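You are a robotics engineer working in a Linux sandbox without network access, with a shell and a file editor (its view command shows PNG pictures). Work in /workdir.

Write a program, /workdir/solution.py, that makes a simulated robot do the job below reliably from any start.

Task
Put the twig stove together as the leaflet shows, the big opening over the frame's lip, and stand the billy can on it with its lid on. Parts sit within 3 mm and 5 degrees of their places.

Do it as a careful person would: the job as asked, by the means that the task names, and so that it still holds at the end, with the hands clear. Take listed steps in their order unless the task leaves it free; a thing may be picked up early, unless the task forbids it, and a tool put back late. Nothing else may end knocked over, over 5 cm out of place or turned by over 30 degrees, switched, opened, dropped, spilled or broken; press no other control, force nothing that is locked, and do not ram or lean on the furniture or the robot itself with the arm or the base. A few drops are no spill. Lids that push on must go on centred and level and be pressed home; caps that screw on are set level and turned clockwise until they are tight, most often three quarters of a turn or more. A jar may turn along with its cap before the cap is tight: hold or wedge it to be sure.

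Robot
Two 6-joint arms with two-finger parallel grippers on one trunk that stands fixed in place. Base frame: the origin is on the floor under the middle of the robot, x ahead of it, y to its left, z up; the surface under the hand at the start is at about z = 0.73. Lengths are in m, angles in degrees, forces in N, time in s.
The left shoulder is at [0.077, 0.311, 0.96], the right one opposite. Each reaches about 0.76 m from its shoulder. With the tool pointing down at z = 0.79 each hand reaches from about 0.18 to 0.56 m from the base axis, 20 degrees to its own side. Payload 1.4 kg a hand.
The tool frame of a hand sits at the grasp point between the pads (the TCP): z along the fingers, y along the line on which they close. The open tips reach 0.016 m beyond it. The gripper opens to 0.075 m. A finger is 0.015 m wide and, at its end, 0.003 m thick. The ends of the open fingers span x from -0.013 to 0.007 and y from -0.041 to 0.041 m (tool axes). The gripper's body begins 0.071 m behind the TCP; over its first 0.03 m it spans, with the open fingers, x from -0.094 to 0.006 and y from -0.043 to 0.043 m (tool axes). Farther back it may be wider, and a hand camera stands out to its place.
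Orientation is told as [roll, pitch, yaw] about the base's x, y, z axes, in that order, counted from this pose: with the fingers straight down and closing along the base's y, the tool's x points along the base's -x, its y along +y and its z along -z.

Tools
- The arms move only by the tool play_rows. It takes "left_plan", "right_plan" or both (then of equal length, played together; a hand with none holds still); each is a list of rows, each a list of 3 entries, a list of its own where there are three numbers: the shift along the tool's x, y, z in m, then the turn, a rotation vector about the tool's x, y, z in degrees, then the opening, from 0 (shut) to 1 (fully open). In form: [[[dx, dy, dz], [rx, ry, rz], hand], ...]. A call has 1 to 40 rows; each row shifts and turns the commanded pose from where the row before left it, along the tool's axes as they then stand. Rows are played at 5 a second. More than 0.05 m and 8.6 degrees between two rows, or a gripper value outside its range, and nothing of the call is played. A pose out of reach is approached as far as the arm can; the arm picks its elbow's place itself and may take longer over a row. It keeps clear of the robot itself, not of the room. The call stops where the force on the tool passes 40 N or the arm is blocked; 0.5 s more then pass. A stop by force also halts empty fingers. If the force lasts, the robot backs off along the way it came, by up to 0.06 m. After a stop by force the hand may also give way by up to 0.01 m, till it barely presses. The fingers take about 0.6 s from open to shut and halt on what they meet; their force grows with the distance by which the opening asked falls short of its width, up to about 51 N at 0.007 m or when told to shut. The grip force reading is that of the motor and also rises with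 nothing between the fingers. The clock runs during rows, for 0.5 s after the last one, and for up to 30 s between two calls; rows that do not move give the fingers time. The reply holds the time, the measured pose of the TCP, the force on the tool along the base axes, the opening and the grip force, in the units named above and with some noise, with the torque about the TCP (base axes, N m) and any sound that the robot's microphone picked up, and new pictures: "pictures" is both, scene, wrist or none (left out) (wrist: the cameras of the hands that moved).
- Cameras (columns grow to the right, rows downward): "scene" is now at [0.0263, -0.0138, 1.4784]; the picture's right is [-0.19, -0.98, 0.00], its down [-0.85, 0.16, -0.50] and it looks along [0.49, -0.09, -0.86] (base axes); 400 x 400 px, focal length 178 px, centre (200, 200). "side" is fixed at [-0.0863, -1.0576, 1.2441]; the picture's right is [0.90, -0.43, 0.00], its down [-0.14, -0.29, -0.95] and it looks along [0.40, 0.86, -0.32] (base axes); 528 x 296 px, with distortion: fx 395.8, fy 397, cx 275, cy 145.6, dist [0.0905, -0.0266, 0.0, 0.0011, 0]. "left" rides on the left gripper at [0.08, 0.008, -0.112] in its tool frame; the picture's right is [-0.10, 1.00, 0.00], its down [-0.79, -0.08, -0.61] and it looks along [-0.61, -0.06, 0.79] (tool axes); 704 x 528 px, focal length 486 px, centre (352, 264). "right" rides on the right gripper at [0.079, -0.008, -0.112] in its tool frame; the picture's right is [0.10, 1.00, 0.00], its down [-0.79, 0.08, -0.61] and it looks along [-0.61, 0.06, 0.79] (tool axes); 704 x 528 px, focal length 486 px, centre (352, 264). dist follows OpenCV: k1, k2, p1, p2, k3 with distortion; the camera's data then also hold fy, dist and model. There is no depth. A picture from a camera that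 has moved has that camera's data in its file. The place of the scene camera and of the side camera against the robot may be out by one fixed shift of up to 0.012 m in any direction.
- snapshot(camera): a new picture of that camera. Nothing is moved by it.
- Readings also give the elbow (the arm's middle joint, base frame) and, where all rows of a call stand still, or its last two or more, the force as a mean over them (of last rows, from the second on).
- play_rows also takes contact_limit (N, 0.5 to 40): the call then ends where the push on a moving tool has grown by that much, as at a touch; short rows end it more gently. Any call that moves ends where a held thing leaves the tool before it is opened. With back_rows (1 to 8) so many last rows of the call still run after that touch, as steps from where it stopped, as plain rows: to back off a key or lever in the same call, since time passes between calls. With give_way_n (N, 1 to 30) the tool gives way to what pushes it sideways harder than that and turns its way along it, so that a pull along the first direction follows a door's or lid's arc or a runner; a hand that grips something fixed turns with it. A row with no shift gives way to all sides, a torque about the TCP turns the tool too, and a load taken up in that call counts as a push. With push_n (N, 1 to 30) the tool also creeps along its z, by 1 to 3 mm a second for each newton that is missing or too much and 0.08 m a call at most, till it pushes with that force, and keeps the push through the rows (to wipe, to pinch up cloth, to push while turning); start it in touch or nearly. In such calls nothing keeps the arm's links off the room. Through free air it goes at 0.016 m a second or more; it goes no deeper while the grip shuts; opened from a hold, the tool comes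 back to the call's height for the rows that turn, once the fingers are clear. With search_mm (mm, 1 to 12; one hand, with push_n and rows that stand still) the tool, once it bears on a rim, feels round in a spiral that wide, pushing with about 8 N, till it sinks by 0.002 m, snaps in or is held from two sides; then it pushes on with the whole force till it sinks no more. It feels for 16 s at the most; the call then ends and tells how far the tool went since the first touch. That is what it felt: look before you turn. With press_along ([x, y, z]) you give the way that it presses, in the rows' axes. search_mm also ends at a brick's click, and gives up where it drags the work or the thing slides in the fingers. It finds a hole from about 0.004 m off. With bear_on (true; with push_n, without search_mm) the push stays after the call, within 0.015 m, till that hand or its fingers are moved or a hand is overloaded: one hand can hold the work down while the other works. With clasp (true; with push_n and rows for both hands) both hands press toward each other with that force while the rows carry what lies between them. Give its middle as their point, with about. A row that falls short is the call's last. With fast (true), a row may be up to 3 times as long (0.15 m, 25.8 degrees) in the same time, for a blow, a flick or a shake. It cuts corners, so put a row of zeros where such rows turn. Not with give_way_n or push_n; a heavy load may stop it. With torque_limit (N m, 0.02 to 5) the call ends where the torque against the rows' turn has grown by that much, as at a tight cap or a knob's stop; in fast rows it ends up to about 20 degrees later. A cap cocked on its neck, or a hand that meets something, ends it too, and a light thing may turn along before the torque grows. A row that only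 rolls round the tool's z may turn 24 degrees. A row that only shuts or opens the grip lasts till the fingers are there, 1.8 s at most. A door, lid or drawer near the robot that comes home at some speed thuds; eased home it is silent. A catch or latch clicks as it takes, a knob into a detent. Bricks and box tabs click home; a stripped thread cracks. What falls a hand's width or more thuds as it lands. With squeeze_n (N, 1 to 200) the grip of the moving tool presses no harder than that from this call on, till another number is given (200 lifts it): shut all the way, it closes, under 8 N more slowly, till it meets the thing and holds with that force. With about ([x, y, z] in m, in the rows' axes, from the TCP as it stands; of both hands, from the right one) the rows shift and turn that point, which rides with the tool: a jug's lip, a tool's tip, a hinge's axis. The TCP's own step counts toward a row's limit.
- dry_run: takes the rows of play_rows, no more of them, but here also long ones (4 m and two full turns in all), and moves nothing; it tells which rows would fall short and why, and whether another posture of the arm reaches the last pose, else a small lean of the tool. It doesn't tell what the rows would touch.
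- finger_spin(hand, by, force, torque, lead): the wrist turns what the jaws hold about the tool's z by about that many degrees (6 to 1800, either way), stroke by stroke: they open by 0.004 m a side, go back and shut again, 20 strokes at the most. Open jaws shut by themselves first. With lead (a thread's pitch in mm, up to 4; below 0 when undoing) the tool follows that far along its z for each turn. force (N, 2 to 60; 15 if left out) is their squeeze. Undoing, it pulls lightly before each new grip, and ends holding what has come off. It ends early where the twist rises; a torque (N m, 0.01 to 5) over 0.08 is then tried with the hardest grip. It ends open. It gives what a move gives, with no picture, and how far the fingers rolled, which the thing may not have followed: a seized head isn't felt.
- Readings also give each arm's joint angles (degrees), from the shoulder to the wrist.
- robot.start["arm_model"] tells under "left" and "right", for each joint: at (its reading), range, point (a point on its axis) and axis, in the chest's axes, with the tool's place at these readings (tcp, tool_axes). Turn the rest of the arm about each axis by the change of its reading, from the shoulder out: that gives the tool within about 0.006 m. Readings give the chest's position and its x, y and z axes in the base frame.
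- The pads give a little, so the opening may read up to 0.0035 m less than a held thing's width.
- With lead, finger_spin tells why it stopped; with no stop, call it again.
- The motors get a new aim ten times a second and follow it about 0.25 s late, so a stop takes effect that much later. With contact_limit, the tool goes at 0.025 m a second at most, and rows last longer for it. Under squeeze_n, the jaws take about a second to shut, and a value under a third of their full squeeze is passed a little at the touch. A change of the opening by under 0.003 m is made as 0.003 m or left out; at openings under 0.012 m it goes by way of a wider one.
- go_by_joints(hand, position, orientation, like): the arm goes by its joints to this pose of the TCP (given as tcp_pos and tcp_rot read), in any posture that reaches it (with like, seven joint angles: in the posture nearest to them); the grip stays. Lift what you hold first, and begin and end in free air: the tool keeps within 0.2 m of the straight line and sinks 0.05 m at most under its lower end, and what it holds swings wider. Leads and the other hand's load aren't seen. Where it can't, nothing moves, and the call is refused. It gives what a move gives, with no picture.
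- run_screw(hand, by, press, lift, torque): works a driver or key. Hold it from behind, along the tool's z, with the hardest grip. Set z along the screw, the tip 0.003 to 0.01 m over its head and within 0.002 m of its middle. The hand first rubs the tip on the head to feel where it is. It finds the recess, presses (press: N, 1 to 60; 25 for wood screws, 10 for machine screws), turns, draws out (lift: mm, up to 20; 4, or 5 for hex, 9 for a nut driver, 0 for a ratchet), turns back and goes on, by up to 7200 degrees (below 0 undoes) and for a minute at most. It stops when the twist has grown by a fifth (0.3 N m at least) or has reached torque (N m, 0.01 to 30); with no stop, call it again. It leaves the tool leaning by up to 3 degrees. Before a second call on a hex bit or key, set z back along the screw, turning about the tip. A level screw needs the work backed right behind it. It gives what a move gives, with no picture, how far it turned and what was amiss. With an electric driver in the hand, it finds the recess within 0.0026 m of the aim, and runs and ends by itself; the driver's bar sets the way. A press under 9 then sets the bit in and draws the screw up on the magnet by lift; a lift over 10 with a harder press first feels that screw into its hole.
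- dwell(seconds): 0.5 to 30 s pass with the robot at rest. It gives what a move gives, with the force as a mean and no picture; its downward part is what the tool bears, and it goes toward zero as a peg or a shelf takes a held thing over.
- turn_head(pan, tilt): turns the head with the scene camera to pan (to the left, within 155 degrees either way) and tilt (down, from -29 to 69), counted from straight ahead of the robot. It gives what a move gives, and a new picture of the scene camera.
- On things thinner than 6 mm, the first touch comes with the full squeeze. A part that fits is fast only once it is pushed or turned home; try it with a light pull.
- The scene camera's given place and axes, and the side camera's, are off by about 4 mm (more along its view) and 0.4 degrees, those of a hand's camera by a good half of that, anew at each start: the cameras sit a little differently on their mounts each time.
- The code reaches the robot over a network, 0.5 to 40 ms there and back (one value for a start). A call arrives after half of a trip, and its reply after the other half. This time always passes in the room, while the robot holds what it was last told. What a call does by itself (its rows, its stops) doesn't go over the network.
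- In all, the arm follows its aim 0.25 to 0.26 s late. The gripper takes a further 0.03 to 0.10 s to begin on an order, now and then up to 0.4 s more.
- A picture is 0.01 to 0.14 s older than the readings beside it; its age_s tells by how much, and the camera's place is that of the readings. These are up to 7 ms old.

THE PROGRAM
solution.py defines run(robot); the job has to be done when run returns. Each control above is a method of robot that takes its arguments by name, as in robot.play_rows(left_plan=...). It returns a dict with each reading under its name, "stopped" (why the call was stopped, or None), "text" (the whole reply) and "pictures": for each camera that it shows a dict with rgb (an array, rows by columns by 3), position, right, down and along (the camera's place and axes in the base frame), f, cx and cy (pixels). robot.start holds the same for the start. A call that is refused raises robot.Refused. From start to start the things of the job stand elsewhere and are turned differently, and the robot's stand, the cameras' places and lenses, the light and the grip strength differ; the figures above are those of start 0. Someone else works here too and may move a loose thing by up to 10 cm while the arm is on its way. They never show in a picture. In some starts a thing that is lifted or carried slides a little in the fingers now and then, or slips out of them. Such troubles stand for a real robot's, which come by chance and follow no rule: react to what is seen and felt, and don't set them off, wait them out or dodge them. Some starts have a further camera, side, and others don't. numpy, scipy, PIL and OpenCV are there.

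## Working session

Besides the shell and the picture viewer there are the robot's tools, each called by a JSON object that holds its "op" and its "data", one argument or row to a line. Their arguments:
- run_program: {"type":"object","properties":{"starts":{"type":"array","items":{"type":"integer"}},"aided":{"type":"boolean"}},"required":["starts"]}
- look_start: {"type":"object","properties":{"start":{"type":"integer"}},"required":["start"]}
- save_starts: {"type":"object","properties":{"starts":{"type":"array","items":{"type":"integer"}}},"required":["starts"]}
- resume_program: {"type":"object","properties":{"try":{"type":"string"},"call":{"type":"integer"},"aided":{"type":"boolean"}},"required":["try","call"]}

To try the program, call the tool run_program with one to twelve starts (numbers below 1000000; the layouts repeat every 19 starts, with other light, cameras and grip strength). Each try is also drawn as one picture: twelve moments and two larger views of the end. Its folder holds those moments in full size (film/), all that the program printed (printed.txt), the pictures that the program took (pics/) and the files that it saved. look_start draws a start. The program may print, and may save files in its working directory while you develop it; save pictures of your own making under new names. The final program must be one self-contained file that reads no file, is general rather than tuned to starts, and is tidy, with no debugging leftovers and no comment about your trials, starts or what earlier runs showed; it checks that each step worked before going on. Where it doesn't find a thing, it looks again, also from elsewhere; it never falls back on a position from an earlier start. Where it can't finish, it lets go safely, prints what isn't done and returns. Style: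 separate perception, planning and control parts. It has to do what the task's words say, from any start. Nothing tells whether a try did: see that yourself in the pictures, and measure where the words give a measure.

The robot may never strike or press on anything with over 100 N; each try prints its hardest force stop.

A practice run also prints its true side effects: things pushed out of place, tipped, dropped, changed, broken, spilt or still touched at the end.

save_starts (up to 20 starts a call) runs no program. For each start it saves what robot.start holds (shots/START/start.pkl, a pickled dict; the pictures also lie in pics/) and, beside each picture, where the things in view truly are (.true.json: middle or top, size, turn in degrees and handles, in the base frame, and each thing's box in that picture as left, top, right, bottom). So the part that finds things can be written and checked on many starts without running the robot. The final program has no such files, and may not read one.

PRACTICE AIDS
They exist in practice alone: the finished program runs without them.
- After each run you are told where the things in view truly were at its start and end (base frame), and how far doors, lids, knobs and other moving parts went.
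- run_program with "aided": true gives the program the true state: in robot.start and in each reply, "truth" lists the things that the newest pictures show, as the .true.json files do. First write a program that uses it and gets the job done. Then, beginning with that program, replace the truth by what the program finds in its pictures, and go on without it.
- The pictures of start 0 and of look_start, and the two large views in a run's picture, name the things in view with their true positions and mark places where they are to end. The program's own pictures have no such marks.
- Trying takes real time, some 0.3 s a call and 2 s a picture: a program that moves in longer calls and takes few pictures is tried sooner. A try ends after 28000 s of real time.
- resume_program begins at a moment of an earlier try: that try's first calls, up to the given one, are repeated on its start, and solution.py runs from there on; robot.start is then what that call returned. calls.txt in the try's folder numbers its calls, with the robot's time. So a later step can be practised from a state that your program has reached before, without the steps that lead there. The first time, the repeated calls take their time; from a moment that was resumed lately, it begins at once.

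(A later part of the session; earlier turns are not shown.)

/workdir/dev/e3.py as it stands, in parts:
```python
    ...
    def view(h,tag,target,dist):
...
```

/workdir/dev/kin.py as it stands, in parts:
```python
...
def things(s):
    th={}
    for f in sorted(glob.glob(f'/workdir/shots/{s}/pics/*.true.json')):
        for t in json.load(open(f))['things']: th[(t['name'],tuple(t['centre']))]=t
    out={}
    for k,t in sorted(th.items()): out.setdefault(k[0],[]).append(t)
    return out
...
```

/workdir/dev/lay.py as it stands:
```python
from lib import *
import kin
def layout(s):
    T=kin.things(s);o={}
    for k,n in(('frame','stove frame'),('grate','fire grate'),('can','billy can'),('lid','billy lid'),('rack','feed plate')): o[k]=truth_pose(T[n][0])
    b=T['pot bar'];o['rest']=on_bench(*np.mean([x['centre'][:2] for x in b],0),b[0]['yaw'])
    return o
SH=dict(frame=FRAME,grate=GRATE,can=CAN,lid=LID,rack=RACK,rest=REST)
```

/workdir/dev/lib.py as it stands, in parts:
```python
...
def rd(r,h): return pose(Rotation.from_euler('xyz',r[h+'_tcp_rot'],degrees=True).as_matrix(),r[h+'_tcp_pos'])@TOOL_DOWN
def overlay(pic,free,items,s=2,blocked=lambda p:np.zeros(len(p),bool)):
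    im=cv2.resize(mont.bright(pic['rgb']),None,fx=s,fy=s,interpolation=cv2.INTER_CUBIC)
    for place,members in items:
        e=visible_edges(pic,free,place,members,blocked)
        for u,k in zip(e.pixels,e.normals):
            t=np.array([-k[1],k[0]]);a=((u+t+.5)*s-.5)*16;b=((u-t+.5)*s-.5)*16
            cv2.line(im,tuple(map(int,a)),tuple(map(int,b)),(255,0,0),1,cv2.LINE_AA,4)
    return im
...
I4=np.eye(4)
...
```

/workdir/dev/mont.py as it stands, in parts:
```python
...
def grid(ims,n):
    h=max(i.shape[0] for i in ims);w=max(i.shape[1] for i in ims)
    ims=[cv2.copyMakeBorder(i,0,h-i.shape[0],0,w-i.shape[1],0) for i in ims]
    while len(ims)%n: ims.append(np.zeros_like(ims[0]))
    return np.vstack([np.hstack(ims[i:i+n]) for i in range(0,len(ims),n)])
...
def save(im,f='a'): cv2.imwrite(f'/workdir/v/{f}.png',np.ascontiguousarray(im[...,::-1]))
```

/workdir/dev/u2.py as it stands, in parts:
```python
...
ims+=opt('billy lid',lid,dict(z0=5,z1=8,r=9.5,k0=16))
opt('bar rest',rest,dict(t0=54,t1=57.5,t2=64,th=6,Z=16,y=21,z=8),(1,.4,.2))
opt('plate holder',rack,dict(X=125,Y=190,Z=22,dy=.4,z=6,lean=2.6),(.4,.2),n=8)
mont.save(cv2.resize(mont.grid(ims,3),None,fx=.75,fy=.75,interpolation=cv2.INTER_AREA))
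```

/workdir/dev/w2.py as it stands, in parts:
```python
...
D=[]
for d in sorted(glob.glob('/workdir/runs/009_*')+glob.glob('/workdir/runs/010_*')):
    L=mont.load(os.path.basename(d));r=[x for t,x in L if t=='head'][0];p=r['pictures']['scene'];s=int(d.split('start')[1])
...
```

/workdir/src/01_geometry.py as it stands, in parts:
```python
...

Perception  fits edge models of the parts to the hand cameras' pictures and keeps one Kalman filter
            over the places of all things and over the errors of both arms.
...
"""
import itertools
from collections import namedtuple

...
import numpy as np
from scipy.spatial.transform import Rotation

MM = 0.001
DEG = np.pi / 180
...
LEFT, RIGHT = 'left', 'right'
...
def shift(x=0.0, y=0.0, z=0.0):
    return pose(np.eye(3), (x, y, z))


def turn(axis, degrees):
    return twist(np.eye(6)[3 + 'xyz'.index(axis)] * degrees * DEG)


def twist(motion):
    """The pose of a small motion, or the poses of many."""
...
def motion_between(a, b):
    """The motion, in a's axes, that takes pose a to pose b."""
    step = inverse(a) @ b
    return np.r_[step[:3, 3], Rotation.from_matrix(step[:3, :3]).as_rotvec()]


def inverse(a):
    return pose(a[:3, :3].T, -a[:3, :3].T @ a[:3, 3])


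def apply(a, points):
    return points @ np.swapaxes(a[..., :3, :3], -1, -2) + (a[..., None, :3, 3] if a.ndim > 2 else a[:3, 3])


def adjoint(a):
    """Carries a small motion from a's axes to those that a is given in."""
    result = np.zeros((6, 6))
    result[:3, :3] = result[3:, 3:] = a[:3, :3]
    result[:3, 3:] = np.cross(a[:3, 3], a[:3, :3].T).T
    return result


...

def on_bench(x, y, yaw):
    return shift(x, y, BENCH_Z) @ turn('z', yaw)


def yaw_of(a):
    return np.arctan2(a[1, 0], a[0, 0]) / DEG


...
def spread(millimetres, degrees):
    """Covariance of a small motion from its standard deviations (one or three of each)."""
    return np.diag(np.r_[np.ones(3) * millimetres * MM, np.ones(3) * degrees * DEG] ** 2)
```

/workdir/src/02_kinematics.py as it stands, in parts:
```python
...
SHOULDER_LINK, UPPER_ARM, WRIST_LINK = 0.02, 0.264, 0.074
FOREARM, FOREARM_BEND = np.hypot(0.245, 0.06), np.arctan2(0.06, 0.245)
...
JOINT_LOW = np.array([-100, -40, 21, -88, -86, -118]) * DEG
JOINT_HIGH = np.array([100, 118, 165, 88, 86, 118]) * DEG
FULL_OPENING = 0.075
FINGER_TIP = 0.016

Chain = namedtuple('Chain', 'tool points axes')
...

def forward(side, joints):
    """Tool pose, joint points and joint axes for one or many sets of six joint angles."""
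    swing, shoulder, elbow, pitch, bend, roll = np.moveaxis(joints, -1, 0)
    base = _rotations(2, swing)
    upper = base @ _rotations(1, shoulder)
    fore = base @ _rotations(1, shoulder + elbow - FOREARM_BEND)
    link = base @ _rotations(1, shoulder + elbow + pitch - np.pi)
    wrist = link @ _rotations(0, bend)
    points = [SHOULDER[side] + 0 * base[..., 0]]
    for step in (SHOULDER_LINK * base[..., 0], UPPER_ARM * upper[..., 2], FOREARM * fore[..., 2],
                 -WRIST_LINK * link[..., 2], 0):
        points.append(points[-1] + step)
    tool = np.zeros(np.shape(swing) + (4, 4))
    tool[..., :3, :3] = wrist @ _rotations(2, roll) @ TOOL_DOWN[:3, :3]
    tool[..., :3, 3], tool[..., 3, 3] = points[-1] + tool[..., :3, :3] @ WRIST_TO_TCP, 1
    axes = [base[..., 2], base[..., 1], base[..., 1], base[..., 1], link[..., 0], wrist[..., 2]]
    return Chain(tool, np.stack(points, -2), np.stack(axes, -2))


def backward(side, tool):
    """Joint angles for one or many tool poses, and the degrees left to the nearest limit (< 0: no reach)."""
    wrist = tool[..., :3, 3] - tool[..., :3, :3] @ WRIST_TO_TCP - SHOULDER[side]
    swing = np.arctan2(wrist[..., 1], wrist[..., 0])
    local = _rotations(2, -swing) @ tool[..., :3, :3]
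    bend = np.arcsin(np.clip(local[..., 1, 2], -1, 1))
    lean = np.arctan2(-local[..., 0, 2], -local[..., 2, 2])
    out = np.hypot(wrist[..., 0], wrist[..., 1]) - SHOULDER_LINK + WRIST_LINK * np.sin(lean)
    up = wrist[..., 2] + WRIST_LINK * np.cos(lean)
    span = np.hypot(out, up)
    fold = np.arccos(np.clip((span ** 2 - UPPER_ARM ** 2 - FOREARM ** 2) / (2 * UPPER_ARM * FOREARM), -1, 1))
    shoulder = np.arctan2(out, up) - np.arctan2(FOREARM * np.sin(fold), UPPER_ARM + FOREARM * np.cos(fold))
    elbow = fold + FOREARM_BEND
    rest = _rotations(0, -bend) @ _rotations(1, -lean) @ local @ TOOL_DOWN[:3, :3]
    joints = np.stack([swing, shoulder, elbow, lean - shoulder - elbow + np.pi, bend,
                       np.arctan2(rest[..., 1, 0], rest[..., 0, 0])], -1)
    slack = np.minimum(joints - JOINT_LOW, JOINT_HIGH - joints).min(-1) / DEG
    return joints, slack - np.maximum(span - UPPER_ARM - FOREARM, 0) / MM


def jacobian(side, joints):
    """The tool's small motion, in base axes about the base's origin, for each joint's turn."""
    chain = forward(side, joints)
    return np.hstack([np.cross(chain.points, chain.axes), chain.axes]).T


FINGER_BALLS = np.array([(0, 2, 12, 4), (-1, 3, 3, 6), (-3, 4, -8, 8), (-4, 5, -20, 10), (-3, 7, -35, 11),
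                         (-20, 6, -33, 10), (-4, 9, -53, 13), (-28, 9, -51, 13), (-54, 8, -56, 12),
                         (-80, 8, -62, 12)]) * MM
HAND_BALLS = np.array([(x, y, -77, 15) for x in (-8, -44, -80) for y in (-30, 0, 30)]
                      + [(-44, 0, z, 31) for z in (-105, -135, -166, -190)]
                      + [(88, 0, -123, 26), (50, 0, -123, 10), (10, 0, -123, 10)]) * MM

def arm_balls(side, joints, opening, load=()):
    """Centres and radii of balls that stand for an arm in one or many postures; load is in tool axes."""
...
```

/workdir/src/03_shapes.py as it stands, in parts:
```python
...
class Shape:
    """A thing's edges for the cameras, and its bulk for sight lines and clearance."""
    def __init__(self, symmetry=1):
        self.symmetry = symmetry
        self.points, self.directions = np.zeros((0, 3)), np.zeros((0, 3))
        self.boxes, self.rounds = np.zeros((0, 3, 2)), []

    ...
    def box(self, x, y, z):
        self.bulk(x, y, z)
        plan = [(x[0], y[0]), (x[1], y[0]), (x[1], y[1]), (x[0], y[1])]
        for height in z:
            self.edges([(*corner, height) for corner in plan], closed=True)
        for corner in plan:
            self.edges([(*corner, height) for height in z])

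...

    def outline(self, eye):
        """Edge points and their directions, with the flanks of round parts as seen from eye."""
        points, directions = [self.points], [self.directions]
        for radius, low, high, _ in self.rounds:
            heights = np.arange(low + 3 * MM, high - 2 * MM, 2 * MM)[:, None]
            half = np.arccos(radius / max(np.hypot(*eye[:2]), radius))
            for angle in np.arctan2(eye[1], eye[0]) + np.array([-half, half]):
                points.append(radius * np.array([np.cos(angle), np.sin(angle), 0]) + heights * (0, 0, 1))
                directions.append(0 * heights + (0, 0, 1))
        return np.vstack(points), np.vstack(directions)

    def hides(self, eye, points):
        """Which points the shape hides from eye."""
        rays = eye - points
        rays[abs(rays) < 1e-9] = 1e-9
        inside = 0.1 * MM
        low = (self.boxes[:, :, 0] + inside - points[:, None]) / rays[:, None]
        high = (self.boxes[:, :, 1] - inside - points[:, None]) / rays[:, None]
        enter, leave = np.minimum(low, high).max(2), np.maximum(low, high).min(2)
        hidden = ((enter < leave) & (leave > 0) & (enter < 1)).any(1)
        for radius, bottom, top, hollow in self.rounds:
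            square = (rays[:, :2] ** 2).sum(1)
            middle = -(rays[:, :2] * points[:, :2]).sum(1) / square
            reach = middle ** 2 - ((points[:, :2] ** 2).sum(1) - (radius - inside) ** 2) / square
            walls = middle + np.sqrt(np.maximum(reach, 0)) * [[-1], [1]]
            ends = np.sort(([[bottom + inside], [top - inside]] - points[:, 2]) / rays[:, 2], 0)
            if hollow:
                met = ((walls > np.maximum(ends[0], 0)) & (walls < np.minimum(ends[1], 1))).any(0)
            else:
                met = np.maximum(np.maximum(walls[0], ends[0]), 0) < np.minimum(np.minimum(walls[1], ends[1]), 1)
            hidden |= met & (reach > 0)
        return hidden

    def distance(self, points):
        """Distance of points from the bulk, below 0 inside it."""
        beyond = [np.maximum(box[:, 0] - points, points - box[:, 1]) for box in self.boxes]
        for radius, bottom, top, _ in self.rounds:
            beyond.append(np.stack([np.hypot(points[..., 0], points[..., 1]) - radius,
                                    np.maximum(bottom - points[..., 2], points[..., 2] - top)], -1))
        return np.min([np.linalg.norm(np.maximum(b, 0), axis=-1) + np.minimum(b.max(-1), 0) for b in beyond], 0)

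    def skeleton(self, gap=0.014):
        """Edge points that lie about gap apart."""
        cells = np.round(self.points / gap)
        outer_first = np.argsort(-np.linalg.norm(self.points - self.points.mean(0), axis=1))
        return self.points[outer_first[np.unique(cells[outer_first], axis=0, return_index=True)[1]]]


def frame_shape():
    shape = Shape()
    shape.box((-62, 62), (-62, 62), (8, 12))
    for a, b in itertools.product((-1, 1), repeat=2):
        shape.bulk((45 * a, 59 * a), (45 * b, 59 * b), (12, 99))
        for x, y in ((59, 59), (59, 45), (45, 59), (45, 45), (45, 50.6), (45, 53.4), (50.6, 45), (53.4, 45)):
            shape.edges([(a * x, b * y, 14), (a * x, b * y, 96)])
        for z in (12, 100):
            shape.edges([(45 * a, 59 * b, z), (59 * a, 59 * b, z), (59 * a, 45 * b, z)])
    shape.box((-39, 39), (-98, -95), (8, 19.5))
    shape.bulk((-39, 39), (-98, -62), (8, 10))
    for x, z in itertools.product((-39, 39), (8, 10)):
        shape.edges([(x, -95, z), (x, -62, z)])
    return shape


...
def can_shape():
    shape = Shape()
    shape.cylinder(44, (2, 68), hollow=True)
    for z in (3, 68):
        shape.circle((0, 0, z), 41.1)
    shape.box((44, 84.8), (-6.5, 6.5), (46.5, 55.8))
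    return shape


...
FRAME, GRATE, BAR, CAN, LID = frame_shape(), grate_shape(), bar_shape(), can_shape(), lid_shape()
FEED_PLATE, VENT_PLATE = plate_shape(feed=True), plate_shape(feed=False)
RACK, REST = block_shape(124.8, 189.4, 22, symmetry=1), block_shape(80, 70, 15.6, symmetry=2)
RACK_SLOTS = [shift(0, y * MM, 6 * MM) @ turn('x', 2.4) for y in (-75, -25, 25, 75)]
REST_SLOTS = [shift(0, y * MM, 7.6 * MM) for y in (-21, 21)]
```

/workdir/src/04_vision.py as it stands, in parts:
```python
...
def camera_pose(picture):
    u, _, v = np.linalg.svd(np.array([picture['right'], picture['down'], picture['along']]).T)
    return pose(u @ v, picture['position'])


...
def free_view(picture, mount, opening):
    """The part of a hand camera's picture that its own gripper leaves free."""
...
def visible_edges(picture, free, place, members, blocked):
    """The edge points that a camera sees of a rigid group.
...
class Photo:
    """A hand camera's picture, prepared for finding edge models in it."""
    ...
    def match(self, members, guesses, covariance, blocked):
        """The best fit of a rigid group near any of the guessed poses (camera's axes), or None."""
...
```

```bash
cd /workdir; python3 - <<'E'
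import re
p='src/01_geometry.py';s=open(p).read()
s=s.replace('''from scipy.spatial.transform import Rotation
''','''from scipy.sparse.csgraph import dijkstra
from scipy.spatial import ConvexHull
from scipy.spatial.transform import Rotation
''')
s=s.replace('''def on_bench(x, y, yaw):''','''def gap(a, b):
    """How far apart two poses are, a turn counted by what it does 6 cm from the middle."""
    motion = motion_between(a, b)
    return np.hypot(np.linalg.norm(motion[:3]), 0.06 * np.linalg.norm(motion[3:]))


def raised(a, height):
    return shift(z=height) @ a


def on_bench(x, y, yaw):''')
open(p,'w').write(s)

p='src/02_kinematics.py';s=open(p).read()
s=s.replace('''def backward(side, tool):
    """Joint angles for one or many tool poses, and the degrees left to the nearest limit (< 0: no reach)."""''','''def backward(side, tool, offset=0.0):
    """Joint angles for one or many tool poses, and their slack (below 0: out of reach).

    The slack is the least of the degrees left to the limits of joints that read offset too low, and of
    the stretch left in the arm, counted in steps of 1.5 mm.
    """''')
s=s.replace('''    slack = np.minimum(joints - JOINT_LOW, JOINT_HIGH - joints).min(-1) / DEG
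    return joints, slack - np.maximum(span - UPPER_ARM - FOREARM, 0) / MM
''','''    read = joints - offset
    slack = np.minimum(read - JOINT_LOW, JOINT_HIGH - read).min(-1) / DEG
    stretch = _span(JOINT_LOW[2]) - _span(read[..., 2]) - np.maximum(span - UPPER_ARM - FOREARM, 0)
    return joints, np.minimum(slack, stretch / (1.5 * MM))
''')
s=s.replace('''def forward(side, joints):''','''def _span(elbow):
    return np.sqrt(UPPER_ARM ** 2 + FOREARM ** 2 + 2 * UPPER_ARM * FOREARM * np.cos(elbow - FOREARM_BEND))


def forward(side, joints):''')
s=s.replace('''FINGER_BALLS =''','''def gravity_levers(side, joints):
    """The lever with which the arm's own weight turns each joint."""
    chain = forward(side, joints)
    hand = apply(chain.tool, np.array([[-0.04, 0.0, -0.12]]))
    forearm = chain.points[..., 2:4, :].mean(-2, keepdims=True)
    middles = hand + np.array([0, 0.4, 0.4, 0, 0, 0])[:, None] * (forearm - hand)
    return (np.cross(middles - chain.points, (0, 0, -1)) * chain.axes).sum(-1)


FINGER_BALLS =''',1)
s=s.replace('''HAND_BALLS = np.array([(x, y, -77, 15) for x in (-8, -44, -80) for y in (-30, 0, 30)]
                      + [(-44, 0, z, 31) for z in (-105, -135, -166, -190)]
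                      + [(88, 0, -123, 26), (50, 0, -123, 10), (10, 0, -123, 10)]) * MM''','''HAND_BALLS = np.array([(x, y, -77, 19) for x in (-8, -44, -80) for y in (-30, 0, 30)]
                      + [(-44, 0, z, 35) for z in (-105, -135, -166, -190)]
                      + [(88, 0, -123, 31), (50, 0, -123, 14), (10, 0, -123, 14)]) * MM''')
s=s.replace("FINGER_TIP = 0.016\n","")
open(p,'w').write(s)

p='src/03_shapes.py';s=open(p).read()
s=s.replace('''        self.symmetry = symmetry
''','''        self.symmetry, self.mark, self.mark_turns = symmetry, None, 1
''')
s=s.replace('''    def outline(self, eye):
        """Edge points and their directions, with the flanks of round parts as seen from eye."""
        points, directions = [self.points], [self.directions]
        for radius, low, high, _ in self.rounds:
''','''    def marked_box(self, x, y, z, turns):
        """Adds the one box that tells which of so many turns an otherwise regular thing has."""
        self.box(x, y, z)
        self.mark, self.mark_turns = Shape(), turns
        self.mark.box(x, y, z)

    def outline(self, eye):
        """Edge points and their directions, with the flanks of round parts as seen from eye."""
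        points, directions = [self.points], [self.directions]
        for radius, low, high, _ in self.rounds:
''')
s=s.replace('''        for radius, bottom, top, _ in self.rounds:
            beyond.append(np.stack([np.hypot(points[..., 0], points[..., 1]) - radius,
                                    np.maximum(bottom - points[..., 2], points[..., 2] - top)], -1))
''','''        for radius, bottom, top, hollow in self.rounds:
            outside = np.hypot(points[..., 0], points[..., 1]) - radius
            beyond.append(np.stack([np.maximum(outside, -outside - 3 * MM) if hollow else outside,
                                    np.maximum(bottom - points[..., 2], points[..., 2] - top)], -1))
''')
s=s.replace('''    def skeleton(self, gap=0.014):
        """Edge points that lie about gap apart."""
        cells = np.round(self.points / gap)''','''    @functools.cached_property
    def skeleton(self):
        """Edge points that lie about 16 mm apart."""
        cells = np.round(self.points / (16 * MM))''')
s=s.replace("shape.box((-39, 39), (-98, -95), (8, 19.5))","shape.marked_box((-39, 39), (-98, -95), (8, 19.5), turns=4)")
s=s.replace("shape.box((44, 84.8), (-6.5, 6.5), (46.5, 55.8))","shape.marked_box((44, 84.8), (-6.5, 6.5), (46.5, 55.8), turns=24)")
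s=s.replace('''REST_SLOTS = [shift(0, y * MM, 7.6 * MM) for y in (-21, 21)]
''','''REST_SLOTS = [shift(0, y * MM, 7.6 * MM) for y in (-21, 21)]

GRATE_SEAT = shift(z=12 * MM)
FEED_SEAT, *VENT_SEATS = (turn('z', angle) @ shift(0, -52 * MM, 12 * MM) for angle in (0, 90, 180, 270))
BAR_SEATS = [shift(0, y * MM, 104 * MM) for y in (-24, 24)]
CAN_SEAT = shift(z=128 * MM)
LID_SEAT = shift(z=63 * MM)
''')
open(p,'w').write(s)
p='src/01_geometry.py';s=open(p).read()
s=s.replace("import itertools\n","import functools\nimport itertools\n");open(p,'w').write(s)
E
cat > src/06_world.py <<'E'


# ======================================================================================================
# Perception: one Kalman filter over the places of the things and the errors of the arms
# ======================================================================================================

SEEN_WELL, SEEN = 0.62, 0.48                         # share of a model's edge points that meet an edge
FEWEST_POINTS = 25
SURPRISE = 22
FIT_FLOOR, GROUP_FLOOR = spread(0.15, 0.1), spread(1.0, 0.7)
SEARCH_FLOOR = spread(0.8, 0.6)
UNKNOWN_PLACE = spread((16, 16, 0.5), (0.15, 0.15, 8))


def on_bench_spread(millimetres, degrees):
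    return spread((millimetres, millimetres, 0.01), (0.01, 0.01, degrees))


class Body:
    """Something rigid whose pose is estimated against its parent (None: the base frame)."""

    def __init__(self, parent, local, covariance):
        self.parent, self.local, self.prior = parent, local, covariance

    @property
    def pose(self):
        return self.local if self.parent is None else self.parent.pose @ self.local

    def slopes(self):
        return adjoint(self.pose)

    def correct(self, change):
        self.local = self.local @ twist(change)


class Thing(Body):
    """A part of the kit or a holder. It is lost until a hand camera has found it."""

    def __init__(self, name, shape, blob, holder=None, slot=None):
        super().__init__(holder, np.eye(4) if slot is None else slot, spread((1.5, 0.6, 0.5), (1.5, 0.4, 0.5)))
        self.name, self.shape, self.blob, self.lost = name, shape, blob, holder is None

    @property
    def root(self):
        return self.parent.root if isinstance(self.parent, Thing) else self

    @property
    def on_bench(self):
        return self.parent is None


class Arm:
    """An arm's readings and how they err: each joint has an offset, sags under weight and has play."""
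    OFFSET, SAG, PLAY = slice(0, 6), slice(6, 12), slice(12, 18)
    PLAY_SPREAD = np.array([0.11, 0.14, 0.08, 0.15, 0.1, 0.06]) * DEG
    parent = None

    def __init__(self, side, tool, camera):
        self.side, self.read, self.opening = side, backward(side, tool)[0], 1.0
        self.errors = np.r_[np.zeros(6), np.array([0, 0.7, 1.5, 4.5, 4.5, 0]) * DEG, np.zeros(6)]
        self.prior = np.diag(np.r_[np.array([1, 1.3, 1.3, 2.2, 1.6, 2.2, 0, 0.7, 2, 1.5, 2, 0]) * DEG,
                                   self.PLAY_SPREAD] ** 2)
        self.mount = inverse(tool) @ camera
        self.tool = Body(self, np.eye(4), spread(2, 0.05))
        self.camera = Body(self.tool, self.mount, spread((1.7, 1.7, 2.5), 0.2))
        self.correct(0)

    def error_at(self, joints):
        errors = self.errors
        return errors[self.OFFSET] + errors[self.SAG] * gravity_levers(self.side, joints) + errors[self.PLAY]

    def solve(self, tools):
        """True joint angles for true poses of the tool, and their slack."""
        return backward(self.side, tools @ inverse(self.tool.local), self.errors[self.OFFSET])

    def slopes(self):
        columns = jacobian(self.side, self.joints)
        return np.hstack([columns, columns * gravity_levers(self.side, self.joints), columns])

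    def correct(self, change):
        self.errors = self.errors + change
        self.joints = self.read + self.error_at(self.read + self.errors[self.OFFSET])
        self.pose = forward(self.side, self.joints).tool


class World:
    """The estimates of all bodies with their joint covariance."""

    def __init__(self, arms, things):
        self.arms, self.things = arms, things
        bodies = [body for arm in arms for body in (arm, arm.tool, arm.camera)] + things
        ends = np.cumsum([len(body.prior) for body in bodies])
        self.index = {body: slice(end - len(body.prior), end) for body, end in zip(bodies, ends)}
        self.covariance = np.zeros((ends[-1], ends[-1]))
        for body in bodies:
            self.loosen(body, body.prior)

    def other(self, arm):
        return self.arms[arm is self.arms[0]]

    def family(self, thing):
        """A thing and all that it carries."""
        return [thing] + [member for child in self.things if child.parent is thing for member in self.family(child)]

    def held(self, arm):
        return next((thing for thing in self.things if thing.parent is arm.tool), None)

    def members(self, things):
        return [(thing.shape, inverse(things[0].pose) @ thing.pose) for thing in things]

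    def scene(self):
        """The poses of the things that are neither lost nor in a hand."""
        return {thing: thing.pose for thing in self.things if thing.root.on_bench and not thing.root.lost}

    def load(self, arm):
        """Balls, in the tool's axes, that stand for what an arm holds."""
        held = self.held(arm)
        points = [apply(held.local @ at, shape.skeleton) for shape, at in self.members(self.family(held))] if held else []
        return np.pad(np.vstack(points + [np.zeros((0, 3))]), ((0, 0), (0, 1)), constant_values=2 * MM)

    def _slopes(self, body, against):
        """How a body's small motion against another, in its own axes, depends on the state."""
        result = np.zeros((6, len(self.covariance)))
        for link, sign in ((body, 1), (against, -1)):
            while link is not None:
                result[:, self.index[link]] += sign * link.slopes()
                link = link.parent
        return adjoint(inverse(body.pose)) @ result

    def doubt(self, body, against):
        slopes = self._slopes(body, against)
        return slopes @ self.covariance @ slopes.T

    def loosen(self, body, covariance):
        self.covariance[self.index[body], self.index[body]] += covariance

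    def put(self, thing, parent, local, covariance):
        """Starts a thing's estimate afresh."""
        thing.parent, thing.local = parent, local
        self.covariance[self.index[thing]] = self.covariance[:, self.index[thing]] = 0
        self.loosen(thing, covariance)

    def attach(self, thing, parent, covariance):
        """From now on a thing goes with this parent; covariance tells how far it may shift as that begins."""
        change = np.eye(len(self.covariance))
        change[self.index[thing]] = self._slopes(thing, parent)
        thing.local, thing.parent = thing.pose if parent is None else inverse(parent.pose) @ thing.pose, parent
        self.covariance = change @ self.covariance @ change.T
        self.loosen(thing, covariance)

    def take_reading(self, arm, tool):
        """Follows an arm to a new reading; the farther a joint has turned, the less is known of its play."""
        read = backward(arm.side, tool)[0]
        travel, arm.read = abs(read - arm.read), read
        kept = np.r_[np.ones(12), np.exp(-travel / (20 * DEG))]
        self.covariance[self.index[arm]] *= kept[:, None]
        self.covariance[:, self.index[arm]] *= kept
        self.loosen(arm, np.diag(np.r_[np.zeros(12), arm.PLAY_SPREAD ** 2 * (1 - np.exp(-travel / (2 * DEG)))]))
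        arm.correct(arm.errors * (kept - 1))

    def absorb(self, arm, thing, fit, floor, slip):
        """Takes in a fit. If it is a surprise, the thing is taken to have slipped by that covariance."""
        step = motion_between(inverse(arm.camera.pose) @ thing.pose, fit.pose)
        evidence = fit.information @ step + fit.pull
        miss = np.linalg.solve(fit.information + np.linalg.inv(spread(30, 20)), evidence)
        slopes = self._slopes(thing, arm.camera)

        def weighed(vectors):
            expected = slopes @ self.covariance @ slopes.T + floor
            return np.linalg.solve(np.eye(6) + fit.information @ expected, vectors)

        if miss @ weighed(fit.information @ miss) > SURPRISE:
            self.loosen(thing, slip)
        gain = self.covariance @ slopes.T
        change = gain @ weighed(evidence)
        self.covariance = self.covariance - gain @ weighed(fit.information) @ gain.T
        self.covariance = (self.covariance + self.covariance.T) / 2
        for body, index in self.index.items():
            body.correct(change[index])

    def screen(self, arm, camera, apart):
        """A test of which points (axes of that camera pose) the other arm or things not in apart hide."""
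        other = self.other(arm)
        centres, radii = arm_balls(other.side, other.joints, other.opening)
        centres = apply(inverse(camera), centres)
        solids = [(thing.shape, inverse(thing.pose) @ camera) for thing in self.things
                  if thing not in apart and not thing.root.lost]

        def blocked(points):
            along = np.clip(points @ centres.T / (points ** 2).sum(1, keepdims=True), 0, 1)
            hidden = (np.linalg.norm(along[..., None] * points[:, None] - centres, axis=2) < radii + MM).any(1)
            for shape, place in solids:
                hidden |= shape.hides(place[:3, 3], apply(place, points))
            return hidden

        return blocked


def hit_share(fit):
    return fit.hits.mean() if fit else 0.0


def fit_merit(fit):
    return (fit.hits - CHANCE_HITS).sum() if fit else 0.0


class Sighting:
    """One picture of a hand camera, compared with the world and taken into it."""

    def __init__(self, world, arm, picture):
        self.world, self.arm = world, arm
        world.take_reading(arm, camera_pose(picture) @ inverse(arm.mount))
        self.photo = Photo(picture, free_view(picture, arm.mount, arm.opening))

    def _in_camera(self, thing):
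        return inverse(self.arm.camera.pose) @ thing.pose

    def follow(self, group):
        """Whether a rigid group is near its expected place, or None where too little of it is in view."""
        thing, world, photo = group[0], self.world, self.photo
        members, expected = world.members(group), self._in_camera(thing)
        blocked = world.screen(self.arm, self.arm.camera.pose, group)
        if len(visible_edges(photo.picture, photo.free, expected, members, blocked).points) < FEWEST_POINTS:
            return None
        near = 3 * world.doubt(thing, self.arm.camera) + SEARCH_FLOOR
        slip = on_bench_spread(7, 5) if thing.on_bench else spread(4, 4)
        fit = photo.match(members, [expected], near, blocked)
        if hit_share(fit) < SEEN_WELL:
            wide = photo.match(members, [expected], near + slip, blocked)
            if hit_share(wide) > SEEN_WELL and fit_merit(wide) > 1.3 * fit_merit(fit) + 5:
                fit = wide
        if hit_share(fit) < SEEN:
            return False if fit is None or fit.count > 3 * FEWEST_POINTS else None
        world.absorb(self.arm, thing, fit, FIT_FLOOR if len(group) == 1 else GROUP_FLOOR, slip)
        return True

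    def check(self, focus):
        """Follows all groups in view, and the things in focus one by one. Tells what was found and missed."""
        roots = {thing.root: None for thing in focus + self.world.things if not thing.root.lost}
        found = {root: self.follow(self.world.family(root)) for root in roots}
        for thing in focus:
            if found.get(thing.root) and len(self.world.family(thing.root)) > 1:
                found[thing] = self.follow([thing])
        return {thing: there for thing, there in found.items() if there is not None}

    def search(self, thing):
        """Looks for a lost thing on the bench near its guessed place, at any turn."""
        world, shape, group = self.world, thing.shape, self.world.family(thing)
        blocked = world.screen(self.arm, self.arm.camera.pose, group)
        members, count = world.members(group), 24 // shape.symmetry if shape.symmetry else 1
        guesses = [self._in_camera(thing) @ turn('z', 15 * k) for k in range(count)]
        fit = self.photo.match(members, guesses, world.doubt(thing, self.arm.camera) + SEARCH_FLOOR, blocked)
        if hit_share(fit) > SEEN and shape.mark:
            fit = self._turned_by_mark(thing, fit.pose, members, blocked)
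        if hit_share(fit) < (SEEN + SEEN_WELL) / 2 or fit.count < 3 * FEWEST_POINTS:
            return False
        found = self.arm.camera.pose @ fit.pose
        world.put(thing, None, on_bench(*found[:2, 3], yaw_of(found)), UNKNOWN_PLACE)
        world.absorb(self.arm, thing, fit, FIT_FLOOR if len(group) == 1 else GROUP_FLOOR, UNKNOWN_PLACE)
        thing.lost = False
        return True

    def _turned_by_mark(self, thing, place, members, blocked):
        """The fit at the turn at which the thing's lip or handle shows, if it shows."""
        shape, eye = thing.shape, inverse(place)[:3, 3]

        def hidden(points):
            local = apply(inverse(place), points)
            return blocked(points) | (shape.hides(eye, local) & (shape.distance(local) > MM))

        turns = [place @ turn('z', 360 * k / shape.mark_turns) for k in range(shape.mark_turns)]
        play = spread(0.8, (0.4, 0.4, 0.3 * shape.mark_turns))
        mark = self.photo.match([(shape.mark, np.eye(4))], turns, play, hidden)
        if hit_share(mark) < SEEN or fit_merit(mark) < 8:
            return None
        return self.photo.match(members, [mark.pose], SEARCH_FLOOR, blocked)
E
cat > dev/w4.py <<'E'
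from lay import *
import os
def kit():
    rack=Thing('plate holder',RACK,None);rest=Thing('bar rest',REST,None)
    T=[Thing('stove frame',FRAME,None),Thing('fire grate',GRATE,None),Thing('billy can',CAN,None),Thing('billy lid',LID,None),rack,rest]
    T+=[Thing('plate%d'%k,VENT_PLATE if k else FEED_PLATE,None,rack,RACK_SLOTS[k]) for k in range(4)]+[Thing('bar%d'%k,BAR,None,rest,REST_SLOTS[k]) for k in range(2)]
    return T
K={'stove frame':'frame','fire grate':'grate','billy can':'can','billy lid':'lid','plate holder':'rack','bar rest':'rest'}
rng=np.random.default_rng(0);np.set_printoptions(precision=1)
for d in sorted(glob.glob('/workdir/runs/009_*')+glob.glob('/workdir/runs/010_*'))[int(sys.argv[1]):int(sys.argv[2])]:
    L=mont.load(os.path.basename(d));s=int(d.split('start')[1]);o=layout(s%19);st=L[0][1]
    arms=[Arm(h,rd(st,h),camera_pose(st['pictures'][h])) for h in(LEFT,RIGHT)];T=kit();W=World(arms,T);N={t.name:t for t in T}
    out=f'{s}:';t0=time.time()
    for tag,r in L:
        if tag not in K: continue
        for a in arms: W.take_reading(a,rd(r,a.side))
        (h,p),=r['pictures'].items();a=arms[h==RIGHT];t=N[tag];S=Sighting(W,a,p)
        if t.lost:
            W.put(t,None,on_bench(*(o[K[tag]][:2,3]+rng.normal(size=2)*.01),0),UNKNOWN_PLACE)
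            out+=f' {K[tag]}'+('+' if S.search(t) else '?')
        else:
            f=S.check(W.family(t));out+=' ['+','.join(k.name.split()[-1] for k,v in f.items() if not v)+']'
    print(out,'%.0fs'%(time.time()-t0))
    print('    ',*[f'{K[t.name]} {((t.pose-o[K[t.name]])[:3,3]/MM)} {(yaw_of(inverse(o[K[t.name]])@t.pose)+90)%(360/max(t.shape.symmetry,1))-90 if t.shape.symmetry else 0:.1f}' for t in T[:6] if not t.lost],flush=True)
E
cd dev; export OMP_NUM_THREADS=1 OPENBLAS_NUM_THREADS=1; (python3 w4.py 0 8 > /tmp/o1 2>&1 & python3 w4.py 8 16 > /tmp/o2 2>&1; wait); cat /tmp/o1 /tmp/o2
```

```text
19: can+ [] frame? frame? rack+ [] frame+ [] 15s
     frame [-5.8 -0.2  0.1] 0.1 can [-4.4 -2.2 -0.1] 1.2 rack [-6.8 -0.1  0. ] -0.1
20: can+ [] frame? frame? rack+ [] frame+ [] 15s
     frame [-4.6  1.6  0.1] -0.0 can [-4.3  0.3 -0.1] -0.2 rack [-6.5  1.7 -0. ] 0.6
21: can? can+ frame+ [] rack+ [] [] [] 13s
     frame [-5.2 -0.6 -0.5] -0.4 can [-6.4 -2.1  0.1] -0.4 rack [-3.5  0.1  0.4] -0.7
22: frame+ [] rack+ [] [] [] 9s
     frame [-1.3 -6.5 -0.3] -0.8 rack [ 2.4 -4.   0.2] -1.0
23: can+ [] frame+ [] rack+ [] [] [] 11s
     frame [ 3.5 12.4 -0.1] 2.2 can [12.9 15.1  0.1] 2.0 rack [-5.6 13.4  0. ] 1.7
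24: can+ [] frame+ [] rack+ [] [] [] 11s
     frame [-4.1  6.  -0.5] 2.4 can [ 3.5  4.6 -0.2] 3.0 rack [-5.6  3.7  0.6] 2.4
25: can+ [] frame+ [] rack+ [] [] [] 12s
     frame [-7.7 14.6 -0.3] 1.4 can [-0.3 12.7 -0.4] 2.2 rack [-15.3  15.6   0.6] 1.7
26: can+ frame+ [] rack+ [] [] [] 12s
     frame [-9.5 -1.9 -0.1] -0.8 can [-12.3  -5.1  -0.1] 1.1 rack [-4.5 -3.4  0.1] -1.4
27: can+ [] frame+ [] rack+ [] [] [] 12s
     frame [-10.   -2.6  -0.1] 0.1 can [-9.7 -3.5 -0.2] -0.4 rack [-9.9 -2.3  0.3] 0.4
28: can+ [] frame+ [] rack+ [] [] [] 13s
     frame [ -5.7 -10.8  -0.1] -0.8 can [ -8.3 -12.4  -0.1] 75.7 rack [ -2.8 -10.8   0.2] -1.1
29: lid+ [] grate+ [] can+ [] frame+ [frame] rest+ [frame] rack+ [frame] [frame] [frame] [frame] [frame] 20s
     frame [-11.1   0.5   0.1] -0.0 grate [-12.   -0.2  -0.4] 0.1 can [-11.4  -0.   -0.4] -0.1 lid [-12.    0.5   0.5] 0.0 rack [-11.2   0.8  -0.1] -0.3 rest [-11.7   0.6   0.1] -0.6
31: lid+ [] grate+ [] can+ [] frame+ [] rest+ [] rack+ [] [] [] [] [] 18s
     frame [ 2.5 -0.3 -0.6] -0.2 grate [ 2.3 -0.4  0.1] 0.0 can [ 3.2 -3.2 -1. ] -0.3 lid [ 2.  -2.3  1. ] 0.0 rack [3.6 0.3 0.1] -0.5 rest [2.8 0.8 0.5] -0.6
32: lid+ [] grate+ [] can+ [] frame+ [] rest+ [] rack+ [] [] [] [] [] 19s
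     frame [ 3.2 11.3 -0.4] 181.2 grate [7.9 7.5 0.1] 1.5 can [ 9.3  9.8 -0.7] 1.3 lid [11.3  5.1  0.2] 0.0 rack [-2.4  9.9  0.1] 1.6 rest [2.4 7.1 0.7] 1.4
34: lid+ [] grate+ [] can+ [] frame+ [] rest+ [] rack+ [] [] [] [] [] 20s
     frame [-3.6 -2.3 -0.1] 179.8 grate [-4.2 -1.8  0.3] 0.1 can [-2.7 -3.9 -0.9] 0.9 lid [-2.6 -2.8  0.2] 0.0 rack [-2.8 -1.6  0.2] -0.3 rest [-3.6 -1.7  0.4] 0.2
35: lid+ [] grate+ [] can+ [] frame+ [] rest+ [] rack+ [] [] [] [] [] 14s
     frame [ 1.5 26.5 -0.4] 182.1 grate [ 7.8 18.2  0.4] 2.9 can [ 9.  25.5 -0.7] 3.4 lid [14.  15.8 -0.1] 0.0 rack [-8.  19.6  0.5] 2.3 rest [-0.4 15.7  0.2] 2.3
36: lid+ [] grate+ [] can+ [] frame+ [] rest? rest+ rack+ [] [] [] [] [] 14s
     frame [ 1.5 -1.8 -0.5] -0.7 grate [ 0.9 -1.  -0.2] -0.6 can [ 1.9 -2.6 -0.9] -0.7 lid [-0.9 -2.1  1.1] 0.0 rack [3.6 0.4 0.1] -0.0 rest [1.8 0.3 0.4] -0.6
```

```bash
cd /workdir/dev; cat > w5.py <<'E'
from lay import *
exec(open('w4.py').read().split('rng=')[0].split('import os')[1])
import os
ims=[]
for s,name in((32,'stove frame'),(34,'stove frame'),(35,'stove frame'),(28,'billy can'),(19,'stove frame'),(21,'billy can')):
    d=glob.glob(f'/workdir/runs/0*_start{s}')[0];L=mont.load(os.path.basename(d));st=L[0][1];o=layout(s%19)
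    arms=[Arm(h,rd(st,h),camera_pose(st['pictures'][h])) for h in(LEFT,RIGHT)];T=kit();W=World(arms,T);N={t.name:t for t in T}
    r=[r for t,r in L if t==name][0]
    for a in arms: W.take_reading(a,rd(r,a.side))
    (h,p),=r['pictures'].items();a=arms[h==RIGHT];t=N[name];S=Sighting(W,a,p)
    W.put(t,None,o[K[name]],UNKNOWN_PLACE)
    none=lambda p:np.zeros(len(p),bool)
    f=S.photo.match([(t.shape,I4)],[S._in_camera(t)],W.doubt(t,a.camera),none)
    place=f.pose;shape=t.shape;eye=inverse(place)[:3,3]
    def hidden(points):
        local = apply(inverse(place), points)
        return (shape.hides(eye, local) & (shape.distance(local) > MM))
    ms=[S.photo.match([(shape.mark,I4)],[place@turn('z',360*k/shape.mark_turns)],spread(.8,(.4,.4,.3*shape.mark_turns)),hidden) for k in range(shape.mark_turns)]
    print(s,name,round(hit_share(f),2),f.count,[(m.count,round(hit_share(m),2),round(fit_merit(m))) if m else None for m in ms])
    ims.append(overlay(p,S.photo.free,[(f.pose,[(t.shape,I4)])],s=1)[:330])
mont.save(mont.grid(ims,2))
E
python3 w5.py | sed 's/np.float64//g'
```

```text
32 stove frame 0.83 696 [None, (88, np.float32(0.04), -23), (85, np.float32(0.58), 24), (57, np.float32(0.09), -12)]
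34 stove frame 0.94 556 [None, (50, np.float32(0.38), 4), (90, np.float32(0.63), 30), (83, np.float32(0.03), -22)]
35 stove frame 0.8 782 [(58, np.float32(0.9), 35), (95, np.float32(0.03), -25), (51, np.float32(0.36), 3), (53, np.float32(0.24), -3)]
28 billy can 0.88 311 [(63, np.float32(0.48), 11), (63, np.float32(0.48), 11), (63, np.float32(0.5), 12), (62, np.float32(0.31), 1), (63, np.float32(0.56), 16), (63, np.float32(0.53), 15), (63, np.float32(0.54), 15), (56, np.float32(0.33), 2), (27, np.float32(0.14), -4), None, None, None, None, (37, np.float32(0.11), -7), (32, np.float32(0.19), -4), (62, np.float32(0.27), -2), (57, np.float32(0.42), 7), (54, np.float32(0.46), 8), (60, np.float32(0.43), 8), (49, np.float32(0.17), -7), (48, np.float32(0.18), -6), (48, np.float32(0.19), -6), (57, np.float32(0.17), -8), (63, np.float32(0.48), 11)]
19 stove frame 0.84 834 [None, (93, np.float32(0.08), -21), (88, np.float32(0.24), -6), (93, np.float32(0.12), -17)]
21 billy can 0.79 348 [(63, np.float32(0.47), 11), (63, np.float32(0.47), 11), (61, np.float32(0.16), -9), (61, np.float32(0.13), -10), (57, np.float32(0.19), -6), (57, np.float32(0.2), -5), (56, np.float32(0.19), -6), (57, np.float32(0.17), -7), (34, np.float32(0.11), -7), (33, np.float32(0.15), -5), (31, np.float32(0.16), -4), (42, np.float32(0.11), -8), (63, np.float32(0.21), -6), (57, np.float32(0.22), -5), (62, np.float32(0.15), -9), (61, np.float32(0.09), -13), (61, np.float32(0.09), -13), (40, np.float32(0.0), -12), (17, np.float32(0.0), -5), (29, np.float32(0.09), -6), (52, np.float32(0.06), -13), (53, np.float32(0.11), -10), (52, np.float32(0.13), -9), (63, np.float32(0.46), 10)]
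```

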